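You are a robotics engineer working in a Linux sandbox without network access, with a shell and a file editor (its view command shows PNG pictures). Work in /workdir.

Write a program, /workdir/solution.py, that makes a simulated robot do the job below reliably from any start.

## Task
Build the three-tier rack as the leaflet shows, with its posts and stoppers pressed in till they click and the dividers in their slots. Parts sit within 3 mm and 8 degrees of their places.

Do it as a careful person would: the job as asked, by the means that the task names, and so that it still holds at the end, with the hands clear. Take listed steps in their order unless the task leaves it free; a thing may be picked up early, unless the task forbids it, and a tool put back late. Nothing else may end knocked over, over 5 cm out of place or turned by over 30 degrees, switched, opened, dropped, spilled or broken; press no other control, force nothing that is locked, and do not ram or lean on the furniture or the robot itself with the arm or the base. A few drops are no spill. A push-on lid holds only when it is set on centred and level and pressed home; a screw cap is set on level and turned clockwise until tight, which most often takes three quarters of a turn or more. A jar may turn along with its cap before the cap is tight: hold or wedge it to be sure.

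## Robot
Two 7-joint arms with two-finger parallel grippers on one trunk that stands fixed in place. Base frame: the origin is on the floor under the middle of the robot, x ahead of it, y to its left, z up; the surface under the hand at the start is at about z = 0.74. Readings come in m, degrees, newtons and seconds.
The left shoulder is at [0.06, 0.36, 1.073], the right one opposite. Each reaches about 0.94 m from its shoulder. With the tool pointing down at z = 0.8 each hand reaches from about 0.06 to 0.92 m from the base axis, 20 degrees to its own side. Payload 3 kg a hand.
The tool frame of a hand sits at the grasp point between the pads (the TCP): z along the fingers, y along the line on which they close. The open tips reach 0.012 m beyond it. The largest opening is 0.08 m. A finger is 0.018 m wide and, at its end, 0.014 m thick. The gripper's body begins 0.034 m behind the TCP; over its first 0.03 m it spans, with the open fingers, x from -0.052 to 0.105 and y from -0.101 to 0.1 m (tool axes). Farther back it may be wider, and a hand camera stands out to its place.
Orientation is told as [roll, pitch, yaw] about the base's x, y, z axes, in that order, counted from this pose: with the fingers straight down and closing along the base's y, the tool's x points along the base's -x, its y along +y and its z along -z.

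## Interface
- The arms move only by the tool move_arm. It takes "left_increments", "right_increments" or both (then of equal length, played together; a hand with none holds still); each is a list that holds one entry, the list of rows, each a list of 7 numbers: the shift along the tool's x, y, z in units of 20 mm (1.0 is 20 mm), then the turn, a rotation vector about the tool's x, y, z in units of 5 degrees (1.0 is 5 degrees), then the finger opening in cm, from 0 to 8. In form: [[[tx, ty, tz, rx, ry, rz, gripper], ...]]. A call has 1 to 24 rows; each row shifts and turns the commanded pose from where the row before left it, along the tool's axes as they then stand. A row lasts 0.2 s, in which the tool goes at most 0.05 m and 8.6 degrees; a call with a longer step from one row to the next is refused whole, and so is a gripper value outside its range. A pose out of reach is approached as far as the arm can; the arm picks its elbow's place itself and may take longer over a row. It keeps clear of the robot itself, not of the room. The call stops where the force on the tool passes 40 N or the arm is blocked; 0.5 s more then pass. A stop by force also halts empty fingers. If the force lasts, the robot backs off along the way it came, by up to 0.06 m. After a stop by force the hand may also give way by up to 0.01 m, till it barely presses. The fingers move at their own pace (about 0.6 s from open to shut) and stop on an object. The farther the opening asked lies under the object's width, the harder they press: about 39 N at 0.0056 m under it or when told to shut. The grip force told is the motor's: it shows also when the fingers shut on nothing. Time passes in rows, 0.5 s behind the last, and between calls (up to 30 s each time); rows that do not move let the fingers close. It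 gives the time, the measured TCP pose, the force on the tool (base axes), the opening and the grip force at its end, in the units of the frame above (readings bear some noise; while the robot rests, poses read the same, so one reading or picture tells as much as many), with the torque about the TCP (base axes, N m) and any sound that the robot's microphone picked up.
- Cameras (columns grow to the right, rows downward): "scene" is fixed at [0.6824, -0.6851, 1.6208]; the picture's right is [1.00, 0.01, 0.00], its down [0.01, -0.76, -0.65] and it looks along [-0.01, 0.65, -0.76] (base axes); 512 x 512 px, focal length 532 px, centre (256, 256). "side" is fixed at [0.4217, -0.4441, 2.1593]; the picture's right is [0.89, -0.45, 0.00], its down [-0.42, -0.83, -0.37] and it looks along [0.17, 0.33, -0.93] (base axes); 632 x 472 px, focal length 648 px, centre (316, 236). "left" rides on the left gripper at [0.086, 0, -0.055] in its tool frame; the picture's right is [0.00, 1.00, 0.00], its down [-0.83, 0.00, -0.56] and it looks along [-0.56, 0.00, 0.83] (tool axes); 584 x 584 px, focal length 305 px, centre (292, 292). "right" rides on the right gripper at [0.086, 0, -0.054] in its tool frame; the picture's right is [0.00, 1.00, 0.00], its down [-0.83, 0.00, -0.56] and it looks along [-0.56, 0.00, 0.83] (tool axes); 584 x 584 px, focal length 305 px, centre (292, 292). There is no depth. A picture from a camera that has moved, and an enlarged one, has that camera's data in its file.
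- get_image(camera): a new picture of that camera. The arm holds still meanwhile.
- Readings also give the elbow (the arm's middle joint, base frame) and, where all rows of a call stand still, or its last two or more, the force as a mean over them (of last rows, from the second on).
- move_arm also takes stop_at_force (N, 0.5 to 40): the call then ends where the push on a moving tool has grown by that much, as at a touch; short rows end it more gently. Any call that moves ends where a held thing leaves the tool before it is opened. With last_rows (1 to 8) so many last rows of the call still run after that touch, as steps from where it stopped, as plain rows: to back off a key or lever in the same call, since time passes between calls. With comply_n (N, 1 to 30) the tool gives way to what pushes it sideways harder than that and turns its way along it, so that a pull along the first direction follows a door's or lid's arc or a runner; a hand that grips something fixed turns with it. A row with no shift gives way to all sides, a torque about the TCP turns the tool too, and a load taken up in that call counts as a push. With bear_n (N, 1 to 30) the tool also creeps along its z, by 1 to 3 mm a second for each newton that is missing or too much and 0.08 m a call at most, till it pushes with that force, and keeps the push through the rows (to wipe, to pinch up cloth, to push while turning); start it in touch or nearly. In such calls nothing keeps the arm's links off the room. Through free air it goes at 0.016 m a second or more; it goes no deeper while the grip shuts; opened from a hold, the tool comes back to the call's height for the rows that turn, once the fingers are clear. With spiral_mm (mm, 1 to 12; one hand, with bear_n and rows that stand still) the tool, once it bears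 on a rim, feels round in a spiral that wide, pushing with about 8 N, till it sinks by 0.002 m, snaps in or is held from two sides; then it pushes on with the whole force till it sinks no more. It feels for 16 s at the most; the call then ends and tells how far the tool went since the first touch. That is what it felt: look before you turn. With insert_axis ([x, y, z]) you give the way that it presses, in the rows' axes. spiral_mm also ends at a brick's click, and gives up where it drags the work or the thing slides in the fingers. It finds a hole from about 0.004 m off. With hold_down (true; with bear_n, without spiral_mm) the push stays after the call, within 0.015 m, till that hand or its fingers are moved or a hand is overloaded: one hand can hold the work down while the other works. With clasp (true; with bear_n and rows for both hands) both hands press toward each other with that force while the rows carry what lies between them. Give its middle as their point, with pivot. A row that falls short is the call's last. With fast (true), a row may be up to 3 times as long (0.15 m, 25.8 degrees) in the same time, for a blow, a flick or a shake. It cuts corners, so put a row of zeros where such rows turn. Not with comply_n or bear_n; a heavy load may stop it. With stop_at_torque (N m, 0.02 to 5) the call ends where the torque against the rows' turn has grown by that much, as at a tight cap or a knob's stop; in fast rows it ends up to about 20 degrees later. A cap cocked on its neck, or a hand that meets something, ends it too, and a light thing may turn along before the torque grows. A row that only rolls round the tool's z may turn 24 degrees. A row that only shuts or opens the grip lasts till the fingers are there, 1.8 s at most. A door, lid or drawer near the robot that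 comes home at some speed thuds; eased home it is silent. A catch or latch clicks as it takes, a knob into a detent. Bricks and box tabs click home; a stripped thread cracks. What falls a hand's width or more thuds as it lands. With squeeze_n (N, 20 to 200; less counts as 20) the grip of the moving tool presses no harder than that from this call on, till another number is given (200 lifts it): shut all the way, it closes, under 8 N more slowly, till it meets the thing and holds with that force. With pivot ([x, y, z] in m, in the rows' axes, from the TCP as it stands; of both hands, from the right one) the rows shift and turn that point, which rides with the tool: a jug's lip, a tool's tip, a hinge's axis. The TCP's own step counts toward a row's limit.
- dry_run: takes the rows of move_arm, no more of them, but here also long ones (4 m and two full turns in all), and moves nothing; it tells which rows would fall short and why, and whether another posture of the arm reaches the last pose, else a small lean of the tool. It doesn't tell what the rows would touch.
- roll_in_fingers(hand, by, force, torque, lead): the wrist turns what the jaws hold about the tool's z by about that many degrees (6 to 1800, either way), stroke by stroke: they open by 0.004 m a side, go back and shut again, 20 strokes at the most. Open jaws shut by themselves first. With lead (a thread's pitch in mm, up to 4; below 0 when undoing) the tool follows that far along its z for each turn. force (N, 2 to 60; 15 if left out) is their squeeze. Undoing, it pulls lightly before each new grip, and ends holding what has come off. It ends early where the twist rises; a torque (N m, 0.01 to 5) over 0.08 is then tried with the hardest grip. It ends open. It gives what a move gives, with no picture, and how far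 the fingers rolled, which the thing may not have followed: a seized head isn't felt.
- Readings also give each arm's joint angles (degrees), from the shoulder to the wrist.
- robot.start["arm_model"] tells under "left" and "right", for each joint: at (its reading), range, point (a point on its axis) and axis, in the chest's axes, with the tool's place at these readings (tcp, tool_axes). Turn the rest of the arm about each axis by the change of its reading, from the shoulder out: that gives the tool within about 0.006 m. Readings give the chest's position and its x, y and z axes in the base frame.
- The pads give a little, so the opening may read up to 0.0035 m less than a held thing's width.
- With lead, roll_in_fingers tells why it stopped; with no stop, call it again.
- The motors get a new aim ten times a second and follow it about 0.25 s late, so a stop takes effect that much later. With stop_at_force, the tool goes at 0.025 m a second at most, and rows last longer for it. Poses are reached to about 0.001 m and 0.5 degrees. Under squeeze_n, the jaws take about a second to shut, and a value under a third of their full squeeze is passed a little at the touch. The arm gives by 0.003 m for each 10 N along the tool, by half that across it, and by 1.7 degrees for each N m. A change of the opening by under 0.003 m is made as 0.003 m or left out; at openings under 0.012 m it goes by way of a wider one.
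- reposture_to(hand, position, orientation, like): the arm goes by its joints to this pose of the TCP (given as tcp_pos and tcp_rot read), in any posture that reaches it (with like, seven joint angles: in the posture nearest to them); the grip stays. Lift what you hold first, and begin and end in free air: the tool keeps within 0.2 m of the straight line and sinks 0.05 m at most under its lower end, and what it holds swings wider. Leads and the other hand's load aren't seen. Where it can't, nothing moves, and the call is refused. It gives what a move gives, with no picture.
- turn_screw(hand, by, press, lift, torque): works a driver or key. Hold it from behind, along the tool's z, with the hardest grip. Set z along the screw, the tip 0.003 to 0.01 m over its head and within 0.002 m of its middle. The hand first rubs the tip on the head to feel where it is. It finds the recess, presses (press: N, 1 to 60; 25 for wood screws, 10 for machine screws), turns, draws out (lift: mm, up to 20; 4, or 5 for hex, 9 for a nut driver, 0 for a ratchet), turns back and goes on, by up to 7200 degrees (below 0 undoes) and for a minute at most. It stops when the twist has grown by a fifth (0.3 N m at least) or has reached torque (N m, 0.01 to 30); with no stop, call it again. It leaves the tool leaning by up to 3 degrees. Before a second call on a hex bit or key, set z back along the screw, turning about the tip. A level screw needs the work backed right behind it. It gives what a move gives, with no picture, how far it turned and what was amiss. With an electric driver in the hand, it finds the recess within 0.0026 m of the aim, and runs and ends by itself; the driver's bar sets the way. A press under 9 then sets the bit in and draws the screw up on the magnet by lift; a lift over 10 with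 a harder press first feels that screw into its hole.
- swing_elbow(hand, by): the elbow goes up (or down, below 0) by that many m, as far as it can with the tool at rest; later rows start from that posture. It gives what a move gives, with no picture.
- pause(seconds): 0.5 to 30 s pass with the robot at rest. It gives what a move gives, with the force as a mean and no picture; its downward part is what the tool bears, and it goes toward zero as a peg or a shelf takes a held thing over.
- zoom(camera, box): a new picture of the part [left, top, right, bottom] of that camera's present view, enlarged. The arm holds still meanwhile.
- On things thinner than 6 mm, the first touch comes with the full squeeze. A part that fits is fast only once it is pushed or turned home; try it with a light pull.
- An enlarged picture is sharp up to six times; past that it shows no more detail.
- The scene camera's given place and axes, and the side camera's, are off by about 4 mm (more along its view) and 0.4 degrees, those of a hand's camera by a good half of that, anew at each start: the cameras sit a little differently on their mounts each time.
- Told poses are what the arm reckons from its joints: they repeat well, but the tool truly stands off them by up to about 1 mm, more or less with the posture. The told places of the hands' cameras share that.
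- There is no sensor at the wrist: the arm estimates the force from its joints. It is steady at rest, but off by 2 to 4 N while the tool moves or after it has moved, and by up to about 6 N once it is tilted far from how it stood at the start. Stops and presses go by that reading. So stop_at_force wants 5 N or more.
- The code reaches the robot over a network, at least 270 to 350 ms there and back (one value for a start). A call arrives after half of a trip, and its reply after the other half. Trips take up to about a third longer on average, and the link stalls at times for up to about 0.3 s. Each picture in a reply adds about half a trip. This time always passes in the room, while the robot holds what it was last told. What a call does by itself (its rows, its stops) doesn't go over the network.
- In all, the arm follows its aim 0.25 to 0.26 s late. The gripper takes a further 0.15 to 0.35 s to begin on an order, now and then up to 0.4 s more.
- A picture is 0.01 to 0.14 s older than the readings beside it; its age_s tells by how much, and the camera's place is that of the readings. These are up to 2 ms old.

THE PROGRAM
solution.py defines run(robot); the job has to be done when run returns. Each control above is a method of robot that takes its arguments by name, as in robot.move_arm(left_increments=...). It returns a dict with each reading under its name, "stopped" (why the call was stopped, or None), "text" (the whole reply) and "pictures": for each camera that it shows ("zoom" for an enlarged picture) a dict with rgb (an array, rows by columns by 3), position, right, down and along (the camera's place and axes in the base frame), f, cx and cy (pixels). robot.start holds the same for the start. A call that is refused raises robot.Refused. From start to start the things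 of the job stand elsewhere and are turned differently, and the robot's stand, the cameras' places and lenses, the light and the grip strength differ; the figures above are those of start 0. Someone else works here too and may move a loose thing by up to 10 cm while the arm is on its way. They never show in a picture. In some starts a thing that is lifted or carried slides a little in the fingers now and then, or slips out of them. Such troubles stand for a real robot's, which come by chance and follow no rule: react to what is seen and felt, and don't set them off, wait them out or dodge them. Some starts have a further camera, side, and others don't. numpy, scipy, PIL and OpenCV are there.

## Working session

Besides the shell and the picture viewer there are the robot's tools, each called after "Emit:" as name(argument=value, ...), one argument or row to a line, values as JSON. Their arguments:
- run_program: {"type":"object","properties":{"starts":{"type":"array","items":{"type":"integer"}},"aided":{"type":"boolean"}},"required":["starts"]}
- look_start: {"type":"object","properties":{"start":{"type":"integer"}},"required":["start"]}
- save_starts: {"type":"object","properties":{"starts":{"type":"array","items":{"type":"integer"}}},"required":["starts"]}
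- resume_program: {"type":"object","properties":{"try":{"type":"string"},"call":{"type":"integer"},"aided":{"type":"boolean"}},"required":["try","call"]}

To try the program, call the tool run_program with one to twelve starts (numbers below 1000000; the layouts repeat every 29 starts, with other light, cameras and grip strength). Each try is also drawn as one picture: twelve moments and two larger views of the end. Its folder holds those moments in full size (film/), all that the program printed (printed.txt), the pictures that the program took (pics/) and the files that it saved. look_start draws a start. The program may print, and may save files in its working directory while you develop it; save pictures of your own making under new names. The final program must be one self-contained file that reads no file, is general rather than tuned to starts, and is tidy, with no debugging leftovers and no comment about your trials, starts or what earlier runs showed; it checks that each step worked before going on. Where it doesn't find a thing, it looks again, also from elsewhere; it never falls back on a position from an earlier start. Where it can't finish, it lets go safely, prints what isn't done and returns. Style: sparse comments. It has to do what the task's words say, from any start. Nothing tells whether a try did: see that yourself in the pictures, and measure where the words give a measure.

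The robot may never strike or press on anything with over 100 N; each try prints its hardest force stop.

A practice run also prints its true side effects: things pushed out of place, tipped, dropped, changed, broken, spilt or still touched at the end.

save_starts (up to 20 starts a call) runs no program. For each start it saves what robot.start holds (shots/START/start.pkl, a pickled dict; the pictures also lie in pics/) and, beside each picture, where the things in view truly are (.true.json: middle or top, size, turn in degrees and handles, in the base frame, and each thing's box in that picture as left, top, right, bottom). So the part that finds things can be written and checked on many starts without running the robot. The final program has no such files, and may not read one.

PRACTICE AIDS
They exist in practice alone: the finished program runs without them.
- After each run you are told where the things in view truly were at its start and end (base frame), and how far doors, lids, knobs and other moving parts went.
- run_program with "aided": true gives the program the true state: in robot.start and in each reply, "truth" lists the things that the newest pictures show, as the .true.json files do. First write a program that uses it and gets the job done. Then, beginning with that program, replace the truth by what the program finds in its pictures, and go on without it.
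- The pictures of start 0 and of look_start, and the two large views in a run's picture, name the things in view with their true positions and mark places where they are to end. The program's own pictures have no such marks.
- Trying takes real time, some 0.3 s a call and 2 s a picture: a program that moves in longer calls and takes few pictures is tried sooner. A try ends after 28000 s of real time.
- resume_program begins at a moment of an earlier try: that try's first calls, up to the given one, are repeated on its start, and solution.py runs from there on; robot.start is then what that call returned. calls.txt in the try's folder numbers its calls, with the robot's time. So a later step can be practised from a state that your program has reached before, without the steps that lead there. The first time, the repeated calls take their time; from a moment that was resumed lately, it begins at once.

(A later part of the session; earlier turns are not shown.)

View /workdir/runs/045_start224/film.png

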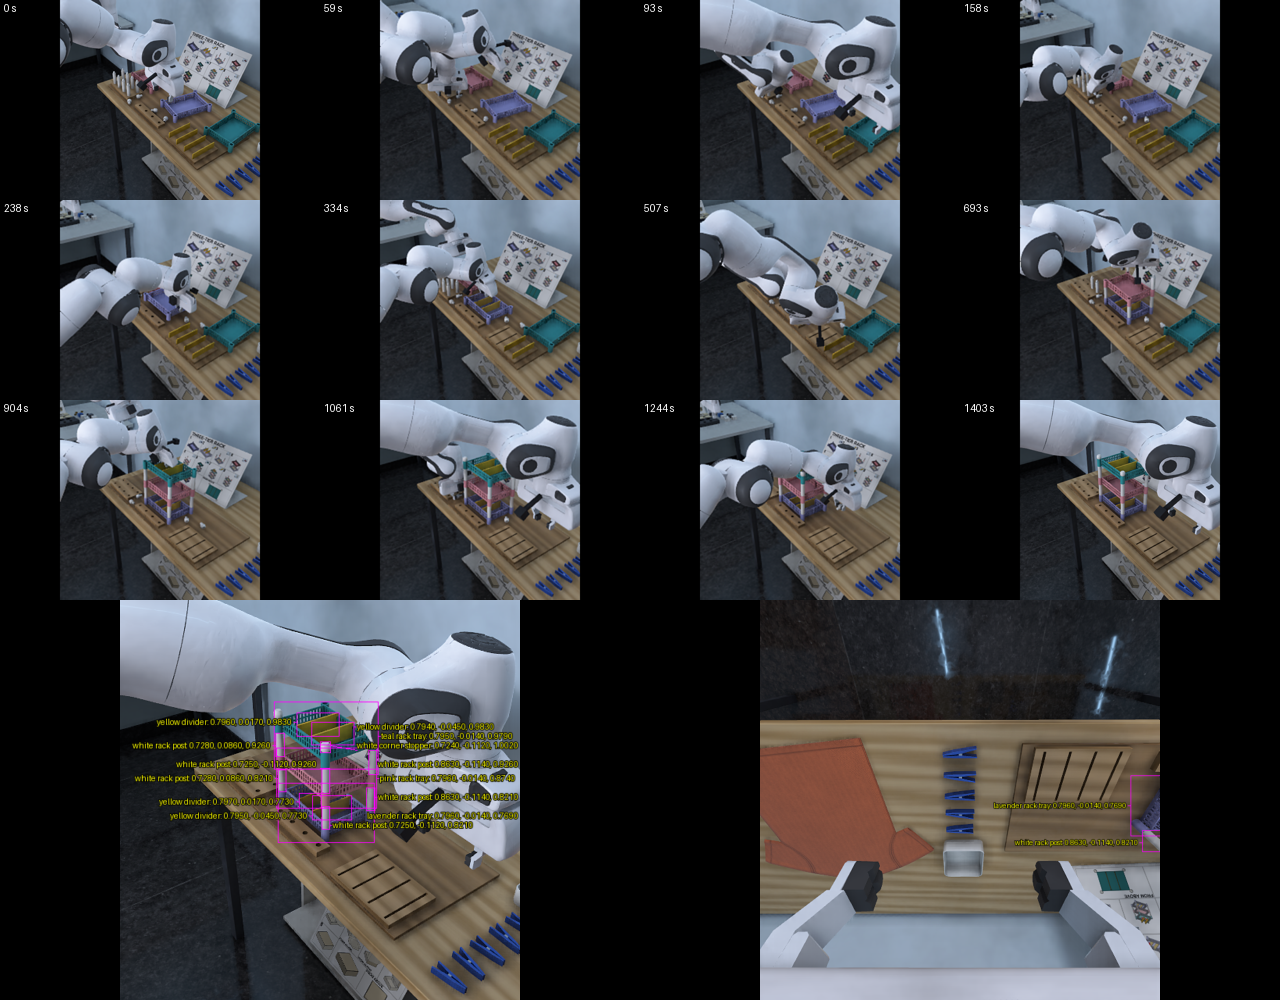

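```bash
cd /workdir && cat runs/045_start224/printed.txt | head -30; grep -n 'TROUBLE' runs/045_start224/log.txt | head; awk 'NR>=560' runs/045_start224/log.txt | grep -n -B40 -A25 'slipped out' | cut -c1-260 | tail -90
```

```text
Trying again, as the white stopper does not lie as it seemed.
Trying again, as the white stopper slipped out.
Trying again, as no stopper can be brought to its place.
Trying again, as no stopper can be brought to its place.
Trying again, as no stopper can be brought to its place.
Trying again, as no stopper can be brought to its place.
Trying again, as no stopper can be brought to its place.
Trying again, as no stopper can be brought to its place.
Trying again, as no stopper can be brought to its place.
Trying again, as no stopper can be brought to its place.
Trying again, as no stopper can be brought to its place.
The rack is not finished, as no stopper can be brought to its place. Still missing: a stopper on the teal tray.
81:TROUBLE the white stopper does not lie as it seemed 
621:TROUBLE the white stopper slipped out 
818:TROUBLE no stopper can be brought to its place 
824:TROUBLE no stopper can be brought to its place 
830:TROUBLE no stopper can be brought to its place 
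848:TROUBLE no stopper can be brought to its place 
854:TROUBLE no stopper can be brought to its place 
860:TROUBLE no stopper can be brought to its place 
877:TROUBLE no stopper can be brought to its place 
883:TROUBLE no stopper can be brought to its place 
22-      t880 r (0.7278 -0.3960 0.8128 0.2 0.0 21.8) err [-0.0, 0.3, -0.2] [0.0, 0.0, -0.2] F [-0.5, 1.5, 0.1] w 0.0199 q [-2, 54, -2, 72, 0, 76, -3]   
23-      t882 r (0.7280 -0.3966 0.7796 0.2 0.0 21.7) err [0.2, -0.3, -0.4] [0.0, 0.0, -0.3] F [-1.2, 2.3, 0.0] w 0.0199 q [-2, 57, -2, 71, 0, 74, -3] {'stop_at_force': 10}  
24-      t884 r (0.7280 -0.3967 0.7796 0.2 0.3 22.1) err [0.1, -0.3, -0.3] [0.0, 0.3, 0.2] F [-0.7, 1.8, 0.0] w 0.0039 q [-2, 58, -1, 70, 0, 74, -3]   
25-      t886 r (0.7282 -0.3965 0.8094 0.2 0.3 22.1) err [0.3, -0.0, -0.4] [0.0, 0.2, 0.1] F [0.6, 0.6, -1.8] w 0.0039 q [-2, 54, -1, 71, 0, 77, -3]   
26-   aim (0.8054 -0.0200 0.9943 179.7 0.0 22.0) 1.4
27-      t891 r (0.7772 -0.1071 1.0684 139.3 0.2 3.8) err [1.0, 1.3, -0.4] [-0.2, 0.2, 0.3] F [1.0, -0.1, -0.6] w 0.0039 q [7, 45, 24, 56, -20, 81, -112]   
28-      t894 r (0.8067 -0.0191 1.0503 179.3 0.3 22.0) err [1.2, 0.9, -0.0] [-0.4, 0.3, 0.0] F [0.0, -0.1, -1.9] w 0.0039 q [11, 46, 26, 62, -34, 58, -139]   
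29-      t896 r (0.8058 -0.0203 1.0499 179.4 0.3 22.1) err [-0.1, -0.6, -0.4] [-0.2, 0.2, 0.1] F [2.0, 0.2, 0.4] w 0.0039 q [21, 43, 8, 64, -19, 55, -145] elbow  
30-   watch 287 cost 2.06 (0.7533 0.1706 1.1336 -75.0 0.0 -36.0)
31-      t897 l (0.7534 0.1716 1.1335 -75.0 -0.1 -36.2) err [0.1, 1.0, -0.1] [0.0, -0.1, -0.2] F [-1.3, 1.3, -1.4] w 0.08 q [8, 21, 1, 87, 38, 61, -82]   
32-   inspect [('yellow divider', 165, 1.0), ('teal tray', 742, 0.98)] held [1.4, 0.0, -0.7, -0.0, -0.3, 0.0] tier [0.1, -0.8, 0.0, 0.0, -0.0, 0.0] drift [-0.4, 0.3, 0.6, 0.2, 0.1, -0.0] [0.1, -0.2, 0.1, 0.1, 0.0, 0.0]
33-   picture v047_insp_divider
34-      t900 r (0.8053 -0.0194 1.0336 179.7 0.0 22.3) err [0.1, 0.4, -0.6] [0.0, -0.0, 0.1] F [2.0, 1.5, 0.0] w 0.0039 q [21, 44, 8, 66, -19, 52, -144]   
35-      t904 r (0.8056 -0.0196 0.9937 179.7 0.0 22.3) err [0.4, 0.3, 5.5] [0.0, -0.0, 0.1] F [-0.9, 0.4, 4.4] w 0.0039 q [21, 45, 8, 68, -20, 48, -143] {'stop_at_force': 7}  
36-   down to 0.5 mm, aside [0.4, 0.3]
37-      t906 r (0.8055 -0.0197 0.9936 179.7 0.1 22.3) err [-0.1, -0.1, -0.1] [-0.0, 0.1, 0.0] F [-0.9, 0.4, -1.0] w 0.0199 q [21, 45, 7, 68, -20, 48, -143]   
38-      t908 r (0.8057 -0.0200 1.0339 179.7 0.1 22.3) err [0.1, -0.4, -4.8] [-0.0, 0.1, 0.0] F [0.3, -0.3, -1.0] w 0.0199 q [21, 44, 8, 66, -20, 52, -144]   
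39-   seated yellow divider 189 0.99 [-0.3, 0.2, 0.7, 0.7, -0.2, 0.1]
40-   picture v048_done_divider
41-STEP stopper teal [ 0.8747 -0.1503  0.9848]
42-pick white stopper at [0.6738 0.0958 0.7602] left cost 2.29 (0.6735 0.0972 0.7659 100.2 0.0 38.0)
43-      t915 r (0.6395 -0.4636 1.0952 34.9 0.1 1.1) err [-0.4, -0.3, -0.0] [0.0, 0.1, -0.0] F [0.4, 0.3, -2.2] w 0.0199 q [2, 7, -13, 106, 1, 68, -46]   
44-      t917 r (0.6002 -0.5700 1.1097 0.1 -0.1 -0.0) err [0.2, 0.0, -0.3] [0.1, -0.1, -0.0] F [-1.9, 0.0, -2.2] w 0.0199 q [-3, 4, -19, 108, 1, 68, -22]   
45-      t919 r (0.6003 -0.5698 1.1099 0.2 -0.1 0.0) err [0.2, 0.2, 0.0] [0.2, -0.1, 0.0] F [-1.7, 0.6, -2.5] w 0.0199 q [-14, 4, -7, 108, 0, 68, -22] elbow  
46-      t924 l (0.6908 0.1135 1.0153 61.7 0.0 3.5) err [-0.5, -0.1, -0.7] [0.4, 0.0, -0.1] F [0.0, 0.4, -1.6] w 0.08 q [41, 28, -24, 91, 16, 65, 73]   
47-      t928 l (0.6733 0.0977 0.8104 100.1 -0.1 37.9) err [-0.2, 0.5, -0.5] [-0.2, -0.1, -0.1] F [-1.7, 1.0, -1.8] w 0.08 q [25, 39, -6, 105, 73, 38, 60]   
48-   confirm white stopper 0.89 moved [0.3, -0.4, 0.1] lean 89 turn -0.4
49-   picture v049_at_stopper
50-   grip (0.6738 0.0968 0.7659 99.9 0.0 38.0) 0.036 cost 2.43
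51-      t930 l (0.6733 0.0971 0.8074 100.0 -0.2 37.9) err [-0.2, -0.3, -0.3] [-0.1, -0.1, -0.1] F [-0.9, 0.6, -2.6] w 0.0359 q [25, 40, -6, 105, 73, 38, 59]   
52-      t932 l (0.6733 0.0971 0.8073 100.0 -0.2 37.9) err [-0.5, 0.3, -0.6] [0.2, -0.2, -0.1] F [-0.8, 0.6, -2.6] w 0.0359 q [25, 40, -6, 105, 73, 38, 59]   
53-      t932 l (0.6737 0.0958 0.7990 99.8 0.2 38.2) err [-0.1, -1.0, 0.1] [-0.1, 0.2, 0.2] F [-0.4, 0.1, -0.6] w 0.0359 q [26, 41, -7, 104, 74, 38, 58]   
54-      t935 l (0.6732 0.0965 0.7658 99.9 0.2 38.2) err [-0.6, -0.3, -0.1] [0.0, 0.2, 0.2] F [-0.6, -0.4, -0.8] w 0.0359 q [25, 45, -6, 102, 76, 37, 56] {'stop_at_force': 10}  
55-      t936 l (0.6732 0.0965 0.7659 99.9 0.2 38.2) err [-0.4, -0.2, 0.0] [0.0, 0.1, 0.1] F [-0.5, -0.5, -0.9] w 0.0207 q [25, 45, -6, 102, 76, 37, 56]   
56-      t938 l (0.6735 0.0970 0.7959 99.9 0.2 38.1) err [0.0, 0.4, 0.0] [0.0, 0.1, -0.0] F [-1.7, 0.3, -2.5] w 0.0207 q [25, 41, -7, 104, 74, 38, 58]   
57-   draw in 3.1 (0.8200 0.2897 0.8483 99.9 0.1 38.1)
58-      t941 l (0.8198 0.2901 0.8489 99.9 0.1 38.2) err [-0.2, 0.4, 0.6] [0.1, -0.0, 0.1] F [-1.3, 0.1, -2.7] w 0.0207 q [9, 55, -16, 72, 60, 63, 67]   
59-      t943 l (0.8200 0.2903 0.8484 99.8 0.2 38.1) err [0.1, 0.4, -0.1] [-0.1, 0.1, -0.0] F [-0.3, 0.0, -2.1] w 0.0207 q [-2, 54, 0, 73, 46, 57, 71] elbow  
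60-   aim (0.7364 0.0539 1.0087 -75.3 -0.0 -50.6) 1.3
61-      t947 l (0.7834 0.1855 0.9339 22.0 0.0 0.0) err [24.7, 68.5, -56.8] [50.4, -0.0, 0.9] F [-0.8, -0.7, -2.5] w 0.0 q [18, 44, -6, 74, 5, 63, 33]  stopped in row 17 (left hand): the held thing left the tool; the commanded pose is now the measured one hear
62:TROUBLE the white stopper slipped out 
63-      t948 l (0.7831 0.1852 0.9339 22.1 0.0 0.1) err [-0.3, -0.3, 0.0] [0.1, 0.0, 0.1] F [-0.3, -0.3, -1.1] w 0.0359 q [18, 44, -6, 74, 5, 63, 33]   
64-      t950 l (0.7830 0.1856 0.9729 22.2 0.0 0.0) err [-0.3, 0.2, 0.1] [0.2, -0.0, -0.0] F [-1.2, -0.4, -2.5] w 0.0359 q [18, 41, -6, 72, 4, 67, 34]   
65-search [0.7856 0.1864] {'tray': 0, 'post': 0, 'divider': 0, 'stopper': 1}
66-      t952 l (0.7211 0.1856 0.9402 -0.3 0.1 -15.1) err [-0.3, 0.3, 0.2] [-0.3, 0.1, -0.1] F [-0.5, -0.3, -1.2] w 0.08 q [20, 26, -5, 108, -4, 32, 18]   
67-      t957 l (0.7852 0.2012 0.9426 -90.0 -0.2 0.2) err [0.7, 0.2, -0.5] [0.0, -0.2, 0.2] F [-0.3, -0.8, -1.3] w 0.08 q [3, 43, 13, 74, -10, 64, -73]   
68-      t962 l (0.7178 0.1756 0.9892 -169.9 0.2 25.0) err [0.2, 0.0, -0.8] [0.1, 0.2, 0.0] F [0.1, 0.6, -1.5] w 0.08 q [-3, 21, 21, 111, -36, 31, -127]   
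69-      t963 l (0.7175 0.1749 0.9897 -170.0 0.0 25.1) err [-0.2, -0.7, -0.0] [-0.0, -0.1, 0.1] F [0.1, -0.5, -2.8] w 0.08 q [15, 20, 1, 112, -25, 28, -134] elbow  
70-   confirm white stopper 0.90 moved [0.4, -0.7, -0.4] lean 89 turn -0.3
71-   stray stopper 664 [0.8609 0.3807 0.7724] [216.0, 80.0, 72.0] 0.15 [0.8646 0.4061 0.7455] lean 83
72-   stray stopper 142 [1.0075 0.0667 0.7479] [40.0, 44.0, 24.0] 0.73 [1.0106 0.0695 0.7512] lean 89
73-   stray stopper 26 [0.8589 0.0488 0.8243] [12.0, 16.0, 48.0] 0.09 [0.8679 0.0511 0.8233] lean 146
74-   stray stopper 23 [0.631  0.2523 0.809 ] [24.0, 28.0, 12.0] 0.04 [0.6873 0.2631 0.8707] lean 109
75-   stray stopper 19 [0.8648 0.4219 0.7681] [16.0, 44.0, 56.0] 0.00 [0.8644 0.4219 0.7691] lean 90
76-   picture v050_search
77-   found white stopper [1.0106 0.0695 0.7512] lean 89
78-STEP stopper teal [ 0.8747 -0.1503  0.9848]
79-pick white stopper at [ 0.8431 -0.2699  0.7603] right cost 2.49 (0.8425 -0.2712 0.7655 69.2 0.0 -22.0)
80-      t971 r (0.8418 -0.2713 0.8092 69.0 0.2 -21.8) err [-0.7, -0.1, -1.3] [-0.2, 0.2, 0.2] F [-0.6, 1.8, -1.1] w 0.08 q [-9, 61, 18, 68, 6, 44, -74]   
81-      t972 r (0.8423 -0.2710 0.8102 69.0 0.3 -22.0) err [0.0, 0.3, 0.2] [-0.1, 0.2, -0.1] F [0.4, 0.7, -0.7] w 0.08 q [4, 60, 0, 67, 28, 48, -84] elbow  
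82-   confirm white stopper 0.85 moved [-0.5, -1.0, -0.0] lean 89 turn 1.5
83-   picture v051_at_stopper
84-   grip (0.8421 -0.2723 0.7653 70.7 0.0 -22.0) 0.036 cost 2.77
85-      t975 r (0.8423 -0.2711 0.8071 69.0 0.3 -22.0) err [0.0, 0.2, 0.1] [-0.1, 0.2, -0.1] F [0.9, 0.9, -1.1] w 0.0359 q [4, 60, 0, 67, 28, 48, -84]   
86-      t976 r (0.8422 -0.2728 0.8073 70.6 0.0 -21.9) err [0.1, -0.5, -0.0] [-0.1, 0.0, 0.1] F [0.6, 1.1, -1.8] w 0.0359 q [3, 60, 0, 66, 28, 48, -85]   
87-      t977 r (0.8418 -0.2724 0.7982 70.6 0.0 -21.9) err [-0.3, -0.1, -0.1] [-0.1, 0.0, 0.1] F [-0.8, 1.4, -1.8] w 0.0359 q [3, 61, 0, 66, 28, 48, -85]   
```

```bash
cd /workdir && cat t_room.py; timeout 500 python3 t_room.py runs/045_start224/trouble1301.pkl stopper | head -50
```

```text
import sys
from dev import *
G=src(); globals().update(G)
job,_=undump(sys.argv[1]); bench=job.bench
thing=job.fallen(sys.argv[2] if len(sys.argv)>2 else 'stopper')[0]
before=job.room(); base=bench.tray(TRAYS[0]); rack=bench.stack(base)
print(thing.middle, lean(thing.pose), base.middle, 'toil without rack', job.toil(thing, Room(bench,[thing])))
others=[p for p in bench.things if p not in rack+[thing]]
posts=[p for p in bench.load(base) if p.kind=='post']
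for cost,corner,shift in job.retreats(thing,others):
    after=Room(bench,others+[thing]+[moved(p,shift) for p in rack])
    print(round(cost,1),mm(corner),mm(shift),'toil',round(job.toil(thing,after),1),[round(float(towed(a,posts,shift,before,after)[0]),1) for a in job.arms])
[1.0106 0.0695 0.7512] 88.64003059978405 [ 0.7955 -0.0158  0.7688] toil without rack inf
```

```bash
cd /workdir && sed -n 560,582p runs/045_start219/log.txt | cut -c1-330; echo ======; sed -n 178,198p runs/045_start221/log.txt | cut -c1-330
```

```text
      t874 l (0.6781 -0.1706 0.9486 -58.0 0.2 -21.7) err [-0.9, 0.0, -0.3] [-0.1, 0.1, 0.5] F [-0.3, -1.3, -1.5] w 0.0318 q [43, 46, -5, 73, 15, 40, -27]   
      t876 l (0.6780 -0.1706 0.9936 -58.0 0.2 -21.7) err [-0.7, 0.0, -0.2] [-0.0, 0.1, 0.3] F [0.2, -1.7, -3.5] w 0.0318 q [43, 44, -5, 72, 14, 45, -26]   
STEP post pink [0.6766 0.027  0.88  ]
pick white post at [0.6428 0.2019 0.7965] left cost 4.41 (0.6428 0.2019 0.8200 -45.0 0.0 0.0)
      t880 l (0.6424 0.2019 0.8654 -45.2 0.1 0.0) err [-0.4, 0.0, 0.4] [-0.2, 0.1, 0.0] F [-0.9, 0.0, -1.2] w 0.0799 q [30, 27, -15, 116, 11, 39, -37]   
      t881 l (0.6426 0.2019 0.8649 -45.2 -0.1 0.2) err [-0.1, 0.0, -0.3] [-0.1, -0.1, 0.2] F [-0.5, 1.0, -2.0] w 0.0799 q [15, 26, 0, 115, 0, 39, -30] elbow  
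   confirm white post 0.91 moved [0.1, 0.2, 0.3] lean 0 turn -0.0
   picture v041_at_post
   grip (0.6429 0.2021 0.8204 -45.0 0.0 0.0) 0.032 cost 0.42
      t884 l (0.6428 0.2023 0.8618 -45.2 0.3 0.0) err [0.1, 0.4, -0.4] [-0.1, 0.3, -0.0] F [-1.4, 0.3, -0.5] w 0.0314 q [15, 26, 0, 116, -1, 38, -30]   
      t885 l (0.6430 0.2025 0.8627 -45.2 -0.2 0.2) err [0.1, 0.4, 0.3] [-0.2, -0.2, 0.2] F [-1.3, 0.6, -1.1] w 0.0314 q [15, 26, 0, 115, 0, 39, -30]   
      t886 l (0.6432 0.2022 0.8534 -45.2 -0.2 0.2) err [0.3, 0.1, 0.0] [-0.2, -0.2, 0.2] F [-1.4, 0.0, -0.9] w 0.0314 q [15, 27, 0, 115, 0, 38, -30]   
      t888 l (0.6429 0.2022 0.8205 -44.7 -0.1 0.1) err [-0.0, 0.1, 0.1] [0.3, -0.1, 0.1] F [-2.4, -0.5, -0.9] w 0.0314 q [15, 31, 0, 115, 0, 34, -29] {'stop_at_force': 10}  
      t889 l (0.6426 0.2021 0.8204 -44.7 0.3 0.0) err [-0.3, -0.0, -0.0] [0.2, 0.3, -0.0] F [-3.0, -0.5, -2.1] w 0.0181 q [15, 31, 0, 115, -1, 34, -29]  stopped in row 1 (left hand): the force on the tool passed its limit at 40 N (the readings are from after the  stops so far: 1, the hardest at 40 N
      t891 l (0.6426 0.2020 0.8512 -44.7 0.3 0.0) err [0.0, -0.1, 0.8] [0.0, 0.0, 0.0] F [-0.4, 0.4, -3.3] w 0.017 q [15, 27, 0, 116, -1, 37, -29]   stops so far: 1, the hardest at 40 N
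   aim (0.6765 0.0272 0.9490 -44.3 -0.0 -0.0) 0.0
      t894 l (0.6769 0.0274 0.9841 -44.1 0.1 -0.4) err [0.4, 0.2, 1.1] [0.2, 0.1, -0.4] F [-1.6, 0.8, -1.9] w 0.017 q [25, 31, 4, 87, -2, 61, -14]   stops so far: 1, the hardest at 40 N
   watch 62 cost 2.66 (0.5772 -0.1451 1.0290 60.0 0.0 -36.0)
      t896 r (0.5776 -0.1452 1.0296 59.9 0.2 -35.8) err [0.4, -0.1, 0.6] [-0.1, 0.2, 0.2] F [-1.5, 0.8, -1.5] w 0.0795 q [8, -3, 13, 136, 53, 28, -83]   stops so far: 1, the hardest at 40 N
   inspect [('white post', 187, 0.98), ('pink tray', 374, 0.94)] held [-0.0, -0.1, 10.0, 0.6, -0.1, -0.4] tier [0.1, 0.6, 0.0, 0.0, -0.0, 0.0] drift [0.1, -0.2, 0.9, -0.2, 0.0, 0.0] [0.1, -0.3, 0.8, 0.0, -0.0, -0.2]
   picture v042_insp_post
      t898 l (0.6757 0.0271 0.9926 -44.7 0.3 0.2) err [-0.1, -0.3, -0.5] [0.0, -0.3, 0.1] F [-0.6, 0.0, -1.7] w 0.017 q [25, 31, 4, 86, -3, 63, -15]   stops so far: 1, the hardest at 40 N
   inspect [('white post', 189, 0.97), ('pink tray', 365, 0.94)] held [-0.0, -0.0, -0.4, -0.1, -0.1, -0.4] tier [-0.2, 0.1, 0.0, 0.0, -0.0, 0.0] drift [-0.3, -0.1, 0.7, -0.2, 0.1, 0.1] [0.2, -0.4, 0.7, 0.0, -0.0, -0.2]
======
      t284 r (0.8216 -0.1819 0.8889 29.7 -0.3 -12.0) err [-0.5, -0.7, -0.7] [0.0, 0.0, 0.0] F [-1.2, -1.5, 0.2] w 0.0316 q [16, 48, -4, 76, 9, 44, -22]   
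STEP post lavender [0.824  0.0163 0.775 ]
pick white post at [0.6447 0.2747 0.7965] left cost 6.04 (0.6447 0.2747 0.8200 -120.0 0.0 22.0)
      t290 l (0.6448 0.2747 0.8651 -119.9 -0.2 21.7) err [0.1, 0.0, 0.1] [0.1, -0.2, -0.3] F [-1.9, -0.7, -0.5] w 0.08 q [37, 26, -26, 123, -21, 30, -89]   
      t292 l (0.6448 0.2748 0.8653 -119.9 -0.3 22.0) err [0.1, 0.1, 0.3] [0.1, -0.2, 0.1] F [-1.5, -2.2, 0.2] w 0.08 q [14, 23, -3, 121, -37, 34, -78] elbow  
   confirm white post 0.87 moved [1.1, 0.2, 0.2] lean 0 turn 0.0
   picture v014_at_post
   grip (0.6457 0.2749 0.8202 -120.0 0.0 22.0) 0.032 cost 2.07
      t294 l (0.6447 0.2746 0.8619 -119.9 -0.4 22.0) err [-0.0, -0.1, -0.1] [0.1, -0.3, 0.1] F [-1.9, -0.3, 0.2] w 0.0319 q [14, 24, -3, 121, -37, 34, -78]   
      t296 l (0.6456 0.2747 0.8620 -119.8 0.1 21.9) err [-0.1, -0.2, -0.2] [0.2, 0.1, -0.1] F [-0.8, -0.6, 1.3] w 0.0319 q [14, 24, -3, 121, -38, 33, -77]   
      t297 l (0.6459 0.2746 0.8535 -119.9 0.2 21.9) err [0.2, -0.3, 0.3] [0.1, 0.2, -0.1] F [-0.4, -0.7, 0.6] w 0.0319 q [14, 25, -3, 121, -38, 32, -76]   
      t299 l (0.6462 0.2750 0.8201 -120.3 0.0 21.9) err [0.5, 0.1, -0.1] [-0.3, 0.0, -0.1] F [-2.0, 0.2, 0.3] w 0.0319 q [14, 29, -4, 120, -40, 29, -74] {'stop_at_force': 10}  
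      t300 l (0.6463 0.2747 0.8203 -120.3 0.0 21.9) err [0.4, -0.3, 0.2] [-0.2, 0.0, -0.1] F [-1.4, -0.1, -1.1] w 0.0177 q [14, 29, -4, 120, -40, 29, -74]  stopped in row 1 (left hand): the force on the tool passed its limit at 40 N (the readings are from after the  stops so far: 1, the hardest at 40 N
      t302 l (0.6465 0.2748 0.8509 -120.3 0.1 21.9) err [0.2, 0.1, 0.6] [-0.0, 0.1, 0.0] F [-0.6, -1.1, 0.0] w 0.0175 q [14, 25, -3, 121, -38, 32, -77]   stops so far: 1, the hardest at 40 N
   aim (0.8242 0.0163 0.8442 -180.7 0.0 22.0) 1.2
      t306 r (0.5989 -0.5711 1.1097 -0.1 -0.1 -0.1) err [-1.1, -1.1, -0.3] [-0.1, -0.1, -0.1] F [0.3, -0.4, 0.7] w 0.0316 q [-1, 4, -21, 108, 2, 68, -22]   stops so far: 1, the hardest at 40 N
      t307 r (0.5992 -0.5706 1.1101 -0.0 -0.1 -0.1) err [-0.4, -0.2, 0.2] [0.0, -0.1, -0.1] F [-0.1, -2.0, 0.7] w 0.0316 q [-17, 4, -4, 108, 0, 68, -21] elbow  stops so far: 1, the hardest at 40 N
      t312 l (0.8248 0.0163 0.8790 -180.8 0.1 22.1) err [0.6, 0.1, 0.8] [-0.1, 0.1, 0.1] F [-1.0, 0.8, 0.0] w 0.0175 q [16, 60, 15, 61, -32, 43, -139]   stops so far: 1, the hardest at 40 N
      t313 l (0.8244 0.0161 0.8785 -180.9 -0.1 22.1) err [0.0, -0.2, 0.0] [-0.1, -0.1, 0.1] F [-1.6, -0.1, -1.6] w 0.0175 q [25, 59, 0, 62, -15, 40, -146] elbow  stops so far: 1, the hardest at 40 N
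   watch 77 cost 2.34 (0.7727 -0.1758 0.9239 75.0 0.0 -36.0)
      t317 r (0.7729 -0.1761 0.9242 75.0 -0.1 -36.0) err [0.2, -0.3, 0.3] [0.0, -0.1, -0.0] F [1.2, -0.6, 2.1] w 0.0796 q [-17, 42, 32, 94, 21, 37, -85]   stops so far: 1, the hardest at 40 N
```

```bash
cd /workdir && for s in 213 216 219 221; do echo == $s; grep -v '^      t' runs/045_start$s/log.txt | grep -B12 'turned in the fingers' | cut -c1-230; done
```

```text
== 213
   picture v048_insp_stopper
   down to 1.8 mm, aside [-0.3, -0.4]
   pressed to 0.4 mm, clicked True
STEP stopper teal [ 0.783  -0.1443  0.9846]
pick white stopper at [ 0.7831 -0.2178  0.7598] right cost 2.32 (0.7808 -0.2239 0.7654 69.8 0.0 -30.0)
   confirm white stopper 0.67 moved [-0.1, -1.9, 1.4] lean 76 turn -1.0
   picture v049_at_stopper
   grip (0.7814 -0.2238 0.7678 68.9 0.0 -30.0) 0.036 cost 2.08
   aim (0.7792 -0.1404 1.0126 133.8 0.0 46.2) 1.0
   watch 273 cost 3.98 (0.7815 0.1286 1.1608 -90.0 0.0 -36.0)
   inspect [('white stopper', 59, 0.95), ('teal tray', 123, 0.98)] held [1.4, 0.1, 2.4, 0.6, -14.1, -1.0] tier [-0.7, -0.3, 0.0, -0.0, 0.0, 0.1] drift [-0.1, 0.4, 0.7, 0.2, -0.1, 0.1] [0.3, -0.1, -0.3, -0.0, 0.1, 0.2]
   picture v050_insp_stopper
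TROUBLE the white stopper has turned in the fingers 
== 216
   down to 2.8 mm, aside [-0.2, -0.0]
   pressed to -0.2 mm, clicked True
STEP stopper teal [ 0.7824 -0.2169  0.9849]
pick white stopper at [ 0.5709 -0.244   0.7599] right cost 3.36 (0.5692 -0.2481 0.7655 67.8 0.0 -30.0)
   confirm white stopper 0.77 moved [-0.2, -0.9, 1.1] lean 76 turn -1.1
   picture v046_at_stopper
   grip (0.5690 -0.2489 0.7676 66.7 0.0 -30.0) 0.036 cost 2.91
   draw in 2.7 (0.7316 -0.4573 0.8100 66.7 0.0 -0.0)
   aim (0.7798 -0.2125 1.0130 120.9 -0.0 46.3) 1.0
   watch 273 cost 4.84 (0.7812 0.0559 1.1610 -90.0 0.0 -36.0)
   inspect [('white stopper', 61, 0.97), ('teal tray', 195, 0.83)] held [1.3, -0.1, 1.3, 0.3, -13.1, -1.3] tier [0.6, -0.0, 0.0, 0.0, -0.0, -0.3] drift [0.5, 0.1, 0.4, 0.0, 0.0, 0.0] [-0.4, -0.6, 0.3, -0.0, 0.0, 0.0]
   picture v047_insp_stopper
TROUBLE the white stopper has turned in the fingers 
== 219
   stray stopper 84 [ 0.791  -0.1941  0.9846] [8.0, 8.0, 68.0] 0.08 [ 0.7996 -0.1913  0.9716] lean 50
   picture v063_search
   found white stopper [ 0.7981 -0.1958  0.7611] lean 72
STEP stopper teal [ 0.783  -0.1104  0.985 ]
pick white stopper at [ 0.7981 -0.1958  0.7611] right cost 2.15 (0.7984 -0.1972 0.7671 100.6 0.0 -30.0)
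   confirm white stopper 0.75 moved [-0.1, 2.3, -1.7] lean 87 turn 1.3
   picture v064_at_stopper
   grip (0.7989 -0.1979 0.7651 100.9 0.0 -30.0) 0.036 cost 3.29
   aim (0.7780 -0.1077 1.0116 151.6 -0.0 56.9) 1.6
   watch 272 cost 7.94 (0.7815 0.0870 1.1339 -90.0 0.0 -36.0)
   inspect [('white stopper', 28, 1.0), ('teal tray', 145, 0.92)] held [3.1, 0.3, -4.0, -0.3, -2.9, 0.2] tier [-0.5, -0.9, 0.0, 0.0, -0.0, -0.2] drift [-0.0, -0.2, 0.8, 0.0, 0.0, 0.0] [0.4, -1.5, -1.2, -0.4, 0.2, 0.2]
   picture v065_insp_stopper
TROUBLE the white stopper has turned in the fingers 
== 221
   picture v052_at_stopper
pick white stopper at [0.651  0.2002 0.7761] right cost 2.32 (0.6497 0.1994 0.7821 29.5 0.0 -30.0)
   confirm white stopper 0.77 moved [-0.3, 0.5, -0.3] lean 90 turn -14.8
   picture v053_at_stopper
   confirm white stopper 0.81 moved [-0.9, -0.0, 1.2] lean 76 turn 0.5
   picture v054_at_stopper
   grip (0.6455 0.1995 0.7837 15.0 0.0 -30.0) 0.036 cost 2.31
   draw in inf False
   aim (0.8208 -0.1750 1.0124 134.4 -0.0 46.1) 1.2
   watch 288 cost 4.43 (0.7528 0.0843 1.1607 -75.0 0.0 -36.0)
   inspect [('white stopper', 61, 0.98), ('teal tray', 120, 0.97)] held [1.1, 0.1, 3.5, 0.8, -14.3, 0.7] tier [0.3, 0.5, 0.0, -0.0, -0.0, -0.0] drift [0.3, -0.5, 1.7, 0.1, 0.1, -0.0] [0.2, -1.9, -0.9, -0.1, -0.0, -0.1]
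   picture v055_insp_stopper
TROUBLE the white stopper has turned in the fingers 
```

```bash
cd /workdir && sed -n 1,329p src/40_arm.py
```

```text
BALLS = MM * np.array([(0, -35, -5, 32), (0, 35, -5, 32), (0, -70, -70, 48), (0, 0, -70, 55), (0, 70, -70, 48),
                       (85, 0, -72, 38), (0, 0, -140, 80), (0, 0, -210, 70)])
FOREARM = np.array([(along / 5, 0) for along in range(6)] + [(0, 0.08), (0.25, 0.065)])
Posture = namedtuple('Posture', 'stretch roll bend twist wrist hinge elbow')


class Trouble(Exception):
    """A step went wrong and may be tried again."""


def frames(stances):
    """A stance is x, y, z, yaw, roll and pitch, which tips the hand about its closing axis."""
    stances = np.atleast_2d(stances)
    (cy, cr, cp), (sy, sr, sp), zero = np.cos(stances[:, 3:].T * DEG), np.sin(stances[:, 3:].T * DEG), 0 * stances[:, 0]
    return np.array([[sy * sr * sp - cy * cp, -sy * cr, -cy * sp - sy * sr * cp, stances[:, 0]],
                     [-sy * cp - cy * sr * sp, cy * cr, cy * sr * cp - sy * sp, stances[:, 1]],
                     [cr * sp, sr, -cr * cp, stances[:, 2]], [zero, zero, zero, zero + 1]]).transpose(2, 0, 1)


def stance_of(tool, yaw):
    angles = Rotation.from_matrix(tool[..., :3, :3] @ DOWN).as_euler('ZXY', degrees=True)
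    angles[..., 0] = yaw + wrap(angles[..., 0] - yaw)
    return np.concatenate([tool[..., :3, 3], angles], -1)


def raised(stance, height):
    return stance + np.array([0, 0, height, 0, 0, 0])


def paced(path, step, turn=7.5):
    """Even steps along a path of stances."""
    path = np.asarray(path)
    moves = np.diff(path, axis=0)
    spans = np.maximum(np.linalg.norm(moves[:, :3], axis=1) / step, np.abs(moves[:, 3:]).sum(1) / turn)
    clock = np.concatenate([[0], np.cumsum(spans + 1e-9)])
    ticks = np.linspace(0, clock[-1], int(np.ceil(clock[-1])) + 1)
    return np.column_stack([np.interp(ticks, clock, values) for values in path.T])


def rows_along(path, opening):
    tools = frames(path)
    steps = np.linalg.inv(tools[:-1]) @ tools[1:]
    turns = Rotation.from_matrix(steps[:, :3, :3]).as_rotvec(degrees=True)
    return np.column_stack([steps[:, :3, 3] / 0.02, turns / 5, np.full(len(steps), opening * 100)]).tolist()


class Arm:
    def __init__(self, robot, side):
        start = robot.start
        self.robot, self.side, self.sign = robot, side, 1 if side == 'left' else -1
        self.chest = pose(start['chest position'], np.transpose(start['chest axes']))
        self.model = {key: np.array(value) for key, value in start['arm_model'][side].items()}
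        self.shoulder = apply(self.chest, self.model['point'][0])
        self.other = self.held = self.hold = self.origin = self.dropped = None
        self.read(start)
        self.stance = stance_of(self.tool, self.sign * self.joints[6] + heading(self.tool[:3, 3] - self.shoulder))
        self.opening, self.clearance = 0.08, 0.02
        self.parked = np.array([0.6, 0.57 * self.sign, 1.11, 0, 0, 0])
        self.clicked = False
        self.eye = Eye()
        self.lens = start['pictures'][side]
        self.mount = inverse(self.tool) @ camera_pose(self.lens)

    def read(self, reply):
        turn = Rotation.from_euler('xyz', reply[f'{self.side}_tcp_rot'], degrees=True).as_matrix() @ DOWN
        self.tool = pose(reply[f'{self.side}_tcp_pos'], turn)
        self.joints = np.array(reply[f'{self.side}_joint angles'])
        self.force = np.array(reply[f'{self.side}_force'])
        self.width = reply[f'{self.side}_grip_width']
        self.time = reply['t']  #D
        if self.held:
            self.held.pose = self.tool @ self.hold

    def follow(self, path, **options):
        """Plays a path that begins at the present stance. Gives the reason if it was stopped."""
        rows = rows_along(path, self.opening)
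        spoil(self, rows, options); path = np.vstack([path] + [path[-1:]] * 9)  #D
        for first in range(0, len(rows), 24):
            try:
                reply = self.robot.move_arm(**{f'{self.side}_increments': [rows[first:first + 24]]}, **options)
            except self.robot.Refused as refusal:
                raise Trouble(f'a move was refused: {refusal}') from None
            self.read(reply)
            self.other.read(reply)
            self.clicked |= any(word in reply['text'] for word in ('snap', 'click'))
            aim = path[min(first + 24, len(rows))]
            # The joints move in small steps, so only a part of a small error is taken up.
            share = 1 if reply['stopped'] or self.miss(aim) > 2.5 * MM else 0.35
            self.stance = aim + share * (stance_of(self.tool, aim[3]) - aim)
            note_reply(self, reply, aim, options)  #D
            self.check_grip('left the tool' in (reply['stopped'] or ''))
            self.other.check_grip()
            if reply['stopped']:
                return reply['stopped']
        return None

    def check_grip(self, gone=False):
        if self.held and (gone and not self.clicked or self.width < 1.2 * MM):
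            self.dropped, self.held = self.held, None
            raise Trouble(f'the {self.dropped} slipped out')
        if self.held and self.held.kind == 'post' and self.held.upright and self.width < 0.012:
            slid = SHAPES['post'][1].points[:, 2].max() - apply(inverse(self.hold), fingers(0)[0].points)[:, 2].min()
            if slid > 0.008:
                self.hold = self.hold @ pose(-slid * UP)
                raise Trouble(f'the {self.held} has slid down to its pin')

    def line(self, goal, step=0.02, **options):
        return self.follow(paced([self.stance, goal], step), **options)

    def go(self, path):
        stopped = self.follow(path)
        if stopped:
            raise Trouble(f'the {self.side} arm was stopped: {stopped}')

    def miss(self, goal):
        error = stance_of(self.tool, goal[3]) - goal
        return np.linalg.norm(error[:3]) + 0.06 * DEG * np.linalg.norm(error[3:])

    def settle(self, goal):
        for _ in range(3):
            self.go(paced([self.stance, goal], 0.012))
            if self.miss(goal) < 1.7 * MM:
                return
        if self.miss(goal) > 4 * MM:
            raise Trouble(f'the {self.side} arm falls short')

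    def lower(self, depth, force, step):
        return self.line(raised(self.stance, -depth), step, stop_at_force=force)

    def lift(self, height, step=0.01):
        self.go(paced([self.stance, raised(self.stance, height)], step))

    def press(self):
        """Pushes down harder and harder till something clicks."""
        deepest = self.stance[2] - PEG - 0.004
        for force in (16, 24, 30, 35):
            if not self.clicked and self.stance[2] > deepest:
                self.lower(0.004 + force * 0.6 * MM, force, 0.0012)

    def ease(self):
        """Takes the push off what the hand has set down."""
        for _ in range(3):
            if self.force[2] > 6:
                self.line(raised(self.stance, (self.force[2] - 3) * 0.35 * MM))

    def grip(self, opening):
        self.opening = opening
        self.follow(np.array([self.stance, self.stance]))

    def take(self, thing, clearance):
        """Notes how a thing is held, and the opening that lets it go."""
        self.held, self.hold, self.clearance, self.clicked = thing, inverse(self.tool) @ thing.pose, clearance, False

    def release(self, opening):
        self.held = None
        self.grip(opening)

    def linkage(self, joints):
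        """The tool's pose in the chest's axes at these joint angles, and how it moves with each of them."""
        frame, axes = np.eye(4), []
        for angle, point, axis in zip(joints - self.model['at'], self.model['point'], self.model['axis']):
            axes.append((apply(frame, point), frame[:3, :3] @ axis))
            turn = spin(unit(axis) * angle * DEG)
            frame = frame @ pose(point - turn @ point, turn)
        tool = frame @ pose(self.model['tcp'], self.model['tool_axes'].T)
        return tool, np.array([[*np.cross(axis, tool[:3, 3] - point), *(0.15 * axis)] for point, axis in axes]).T

    def offset(self, joints, goal):
        """How far a pose in the chest's axes is from the tool's at these joint angles, and the joints' effects."""
        tool, rates = self.linkage(joints)
        turn = Rotation.from_matrix(goal[:3, :3] @ tool[:3, :3].T).as_rotvec()
        return np.concatenate([goal[:3, 3] - tool[:3, 3], 0.15 * turn]), rates

    def solved(self, joints, goal, free=1):
        """The joint angles that reach a pose by the least motion, as the arm itself would."""
        for _ in range(3):
            error, rates = self.offset(joints, goal)
            rates = rates * free
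            step = np.linalg.solve(rates.T @ rates + 1e-5 * np.eye(7), rates.T @ error) / DEG
            joints = joints + np.clip(step, -10, 10)
        return joints

    def reposture(self, stance, like):
        orientation = Rotation.from_matrix(frames(stance)[0, :3, :3] @ DOWN).as_euler('xyz', degrees=True)
        try:
            reply = self.robot.reposture_to(hand=self.side, position=stance[:3].tolist(),
                                            orientation=orientation.tolist(), like=list(map(float, like)))
        except self.robot.Refused:
            note('      refused', st(stance), np.rint(like))  #D
            return False
        self.read(reply)
        self.stance = stance if self.miss(stance) < 5 * MM else self.unwound(stance_of(self.tool, 0.0))
        note_reply(self, reply, stance, 'elbow')  #D
        self.check_grip()
        return True

    def raise_elbow(self, slack):
        """Brings the elbow back on top, where the plans expect it. The tool may stray by the slack meanwhile."""
        if abs(self.joints[2]) < 14:
            return
        kept, joints, postures = self.linkage(self.joints)[0], self.joints, []
        free, (low, high) = np.arange(7) != 2, self.model['range'].T

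        def stray(angles):
            return np.linalg.norm(self.offset(angles, kept)[0])

        for twist in np.linspace(joints[2], 0, int(abs(joints[2]) / 3) + 1)[1:]:
            joints = self.solved(np.where(free, joints, twist), kept, free)
            if stray(joints) < 2 * MM and (joints > low + 6).all() and (joints < high - 6).all():
                postures.append(joints)
        while postures and abs(self.joints[2] - postures[-1][2]) > 8:
            near = [k for k, like in enumerate(postures) if stray((self.joints + like) / 2) < slack]
            if not near or not self.reposture(self.stance, postures[near[-1]]):
                return
            postures = postures[near[-1] + 1:]

    def glide(self, path):
        """Follows a path through free air, with a halt wherever the elbow would drift too far."""
        first, joints = 0, self.joints
        for k, tool in enumerate(inverse(self.chest) @ frames(path)):
            joints = self.solved(joints, tool)
            if abs(joints[2]) > 45 and first + 2 < k < len(path) - 2:
                self.go(np.vstack([self.stance, path[first + 1:k + 1]]))
                self.raise_elbow(0.012)
                first, joints = k, self.joints
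        self.go(np.vstack([self.stance, path[first + 1:]]))

    def untangle(self):
        """Goes by the joints to the parking place if the arm has wound itself into another posture."""
        if abs(self.joints[2]) > 70 or abs(self.joints[4]) > 130 or self.joints[5] < -10:
            note('   UNTANGLE', self.joints)  #D
            self.follow(paced([self.stance, raised(self.stance, max(1.2 - self.stance[2], 0.01))], 0.02))
            for height in (0.1, 0.2, 0.3):
                if self.reposture(raised(self.parked, height), (-20, 5, 0, 100, 0, 75, -20)):
                    return

    def shot(self, about=None, size=None):
        """A picture from the hand camera, enlarged to show this size about a point if one is given."""
        if about is None:
            picture = self.robot.get_image(camera=self.side)['pictures'][self.side]
        else:
            x, y, depth = apply(inverse(self.tool @ self.mount), about)
            f, centre = self.lens['f'], np.array([self.lens['cx'], self.lens['cy']])
            half = int(np.clip(size / 2 * f / max(depth, 0.05), 50, centre.min() - 1))
            middle = np.clip(centre + f * np.array([x, y]) / max(depth, 0.05), half, 2 * centre - half).astype(int)
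            box = [*(middle - half).tolist(), *(middle + half).tolist()]
            picture = self.robot.zoom(camera=self.side, box=box)['pictures']['zoom']
        return Shot(picture, self.eye, [(self.tool, fingers(self.width) + PALM),
                                        (self.other.tool, fingers(self.other.width) + PALM + WRIST)])

    def posture(self, stances):
        """The arm's postures with the elbow on top."""
        stances = np.atleast_2d(stances)
        tools = frames(stances)
        pointing = tools[:, :3, 2]
        flange = tools[:, :3, 3] - 0.207 * pointing
        offset = square(flange - self.shoulder, pointing)
        stretch = np.linalg.norm(flange - 0.088 * offset - self.shoulder, axis=1)
        roll, bend = 0, 180
        for _ in range(5):
            wrist = flange - 0.088 * offset
            span = np.linalg.norm(wrist - self.shoulder, axis=1, keepdims=True)
            line = (wrist - self.shoulder) / span
            up = square(UP, line)
            along = np.minimum((span ** 2 + 0.3266 ** 2 - 0.3928 ** 2) / (2 * span), 0.3266)
            elbow = self.shoulder + along * line + np.sqrt(np.maximum(0.3266 ** 2 - along ** 2, 0)) * up
            forearm = unit(wrist - elbow)
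            forearm = 0.978 * forearm - 0.21 * square(up, forearm)
            offset = square(forearm, pointing)
            hinge = np.cross(offset, pointing)
            roll = np.maximum(roll, between(hinge, np.cross(up, line)))
            bend = np.minimum(bend, between(forearm, pointing))
        twist = np.arctan2(-(offset * tools[:, :3, 1]).sum(1), -(offset * tools[:, :3, 0]).sum(1)) / DEG
        wound = stances[:, 3] - heading(stances[:, :3] - self.shoulder)
        return Posture(stretch, roll, bend, self.sign * (wound + wrap(twist - wound)), wrist, hinge, elbow)

    def unwound(self, stances):
        """The same poses with the yaw counted within the wrist's range."""
        middle = heading(stances[..., :3] - self.shoulder) - 45 * self.sign
        return np.concatenate([stances[..., :3], (middle + wrap(stances[..., 3] - middle))[..., None],
                               stances[..., 4:]], -1)

    def strain(self, stances, rise=0.0):
        """How awkward each stance is, infinite where it is out of reach."""
        stances = np.atleast_2d(stances)
        stretch, roll, bend, twist, *_ = self.posture(stances)
        cramp = np.maximum(0.44 - stretch, 0) / 0.05
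        stretch = np.maximum(stretch, self.posture(raised(stances, rise)).stretch - 0.004)
        cost = ((np.maximum(stretch - 0.64, 0) / 0.06) ** 2 + 2 * ramp(stretch, 0.7, 0.717) + cramp ** 2
                + 1.5 * (np.maximum(25 - bend, 0) / 18) ** 2 + (np.maximum(roll - 75, 0) / 40) ** 2
                + 0.5 * (stances[:, 5] / 45) ** 2 + 0.5 * ((twist + 30) / 160) ** 2)
        possible = (stretch < 0.717) & (bend > 11) & (roll < 115) & (np.abs(twist + 45) < 155)
        return np.where(possible & (np.abs(stances[:, 5]) < 100), cost, np.inf)

    def aimed(self, point, yaw, pitch, distance, gaze=34):
        """The stance that shows a point at this angle from the fingers' direction."""
        stance = np.array([0, 0, 0, yaw, 0, pitch], float)
        stance[:3] = point - apply(frames(stance)[0], self.mount[:3, 3] + distance * spin([0, -gaze * DEG, 0]) @ UP)
        return stance

    def bulk(self, stances):
        """Balls that cover the arm and what it holds."""
        balls = BALLS
        if self.held:
            cloud = apply(self.hold, CLOUDS[self.held.kind])
            balls = np.vstack([balls, np.pad(cloud[::len(cloud) // 30], ((0, 0), (0, 1)), constant_values=0.02)])
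        hand = np.vstack([apply(tool, balls[:, :3]) for tool in frames(stances)])
        forearm = self.forearm(stances).reshape(-1, 3)
        radii = np.tile(balls[:, 3], len(hand) // len(balls))
        return np.vstack([hand, forearm]), np.concatenate([radii, np.full(len(forearm), 0.075)])

    def gap(self, stances):
        """How far these stances keep from the other arm."""
        (mine, my_radii), (its, its_radii) = self.bulk(stances), self.other.bulk(self.other.stance)
        return (np.linalg.norm(mine[:, None] - its, axis=2) - my_radii[:, None] - its_radii).min()

    def hides(self, points, cameras):
        """Which of these cameras the hand's body keeps from seeing all of the points."""
        back, hidden = inverse(self.tool), np.zeros(len(cameras), bool)
        for point, solid in itertools.product(apply(back, points), PALM + WRIST):
            hidden |= np.isfinite(solid.entry(point, unit(apply(back, cameras) - point)))
        return hidden

    def forearm(self, stances):
        """Points along the forearm and on the plate at its inner side."""
        wrist, hinge, elbow = (value[:, None] for value in self.posture(stances)[4:])
        return wrist + FOREARM[:, :1] * (elbow - wrist) - self.sign * FOREARM[:, 1:] * hinge
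```

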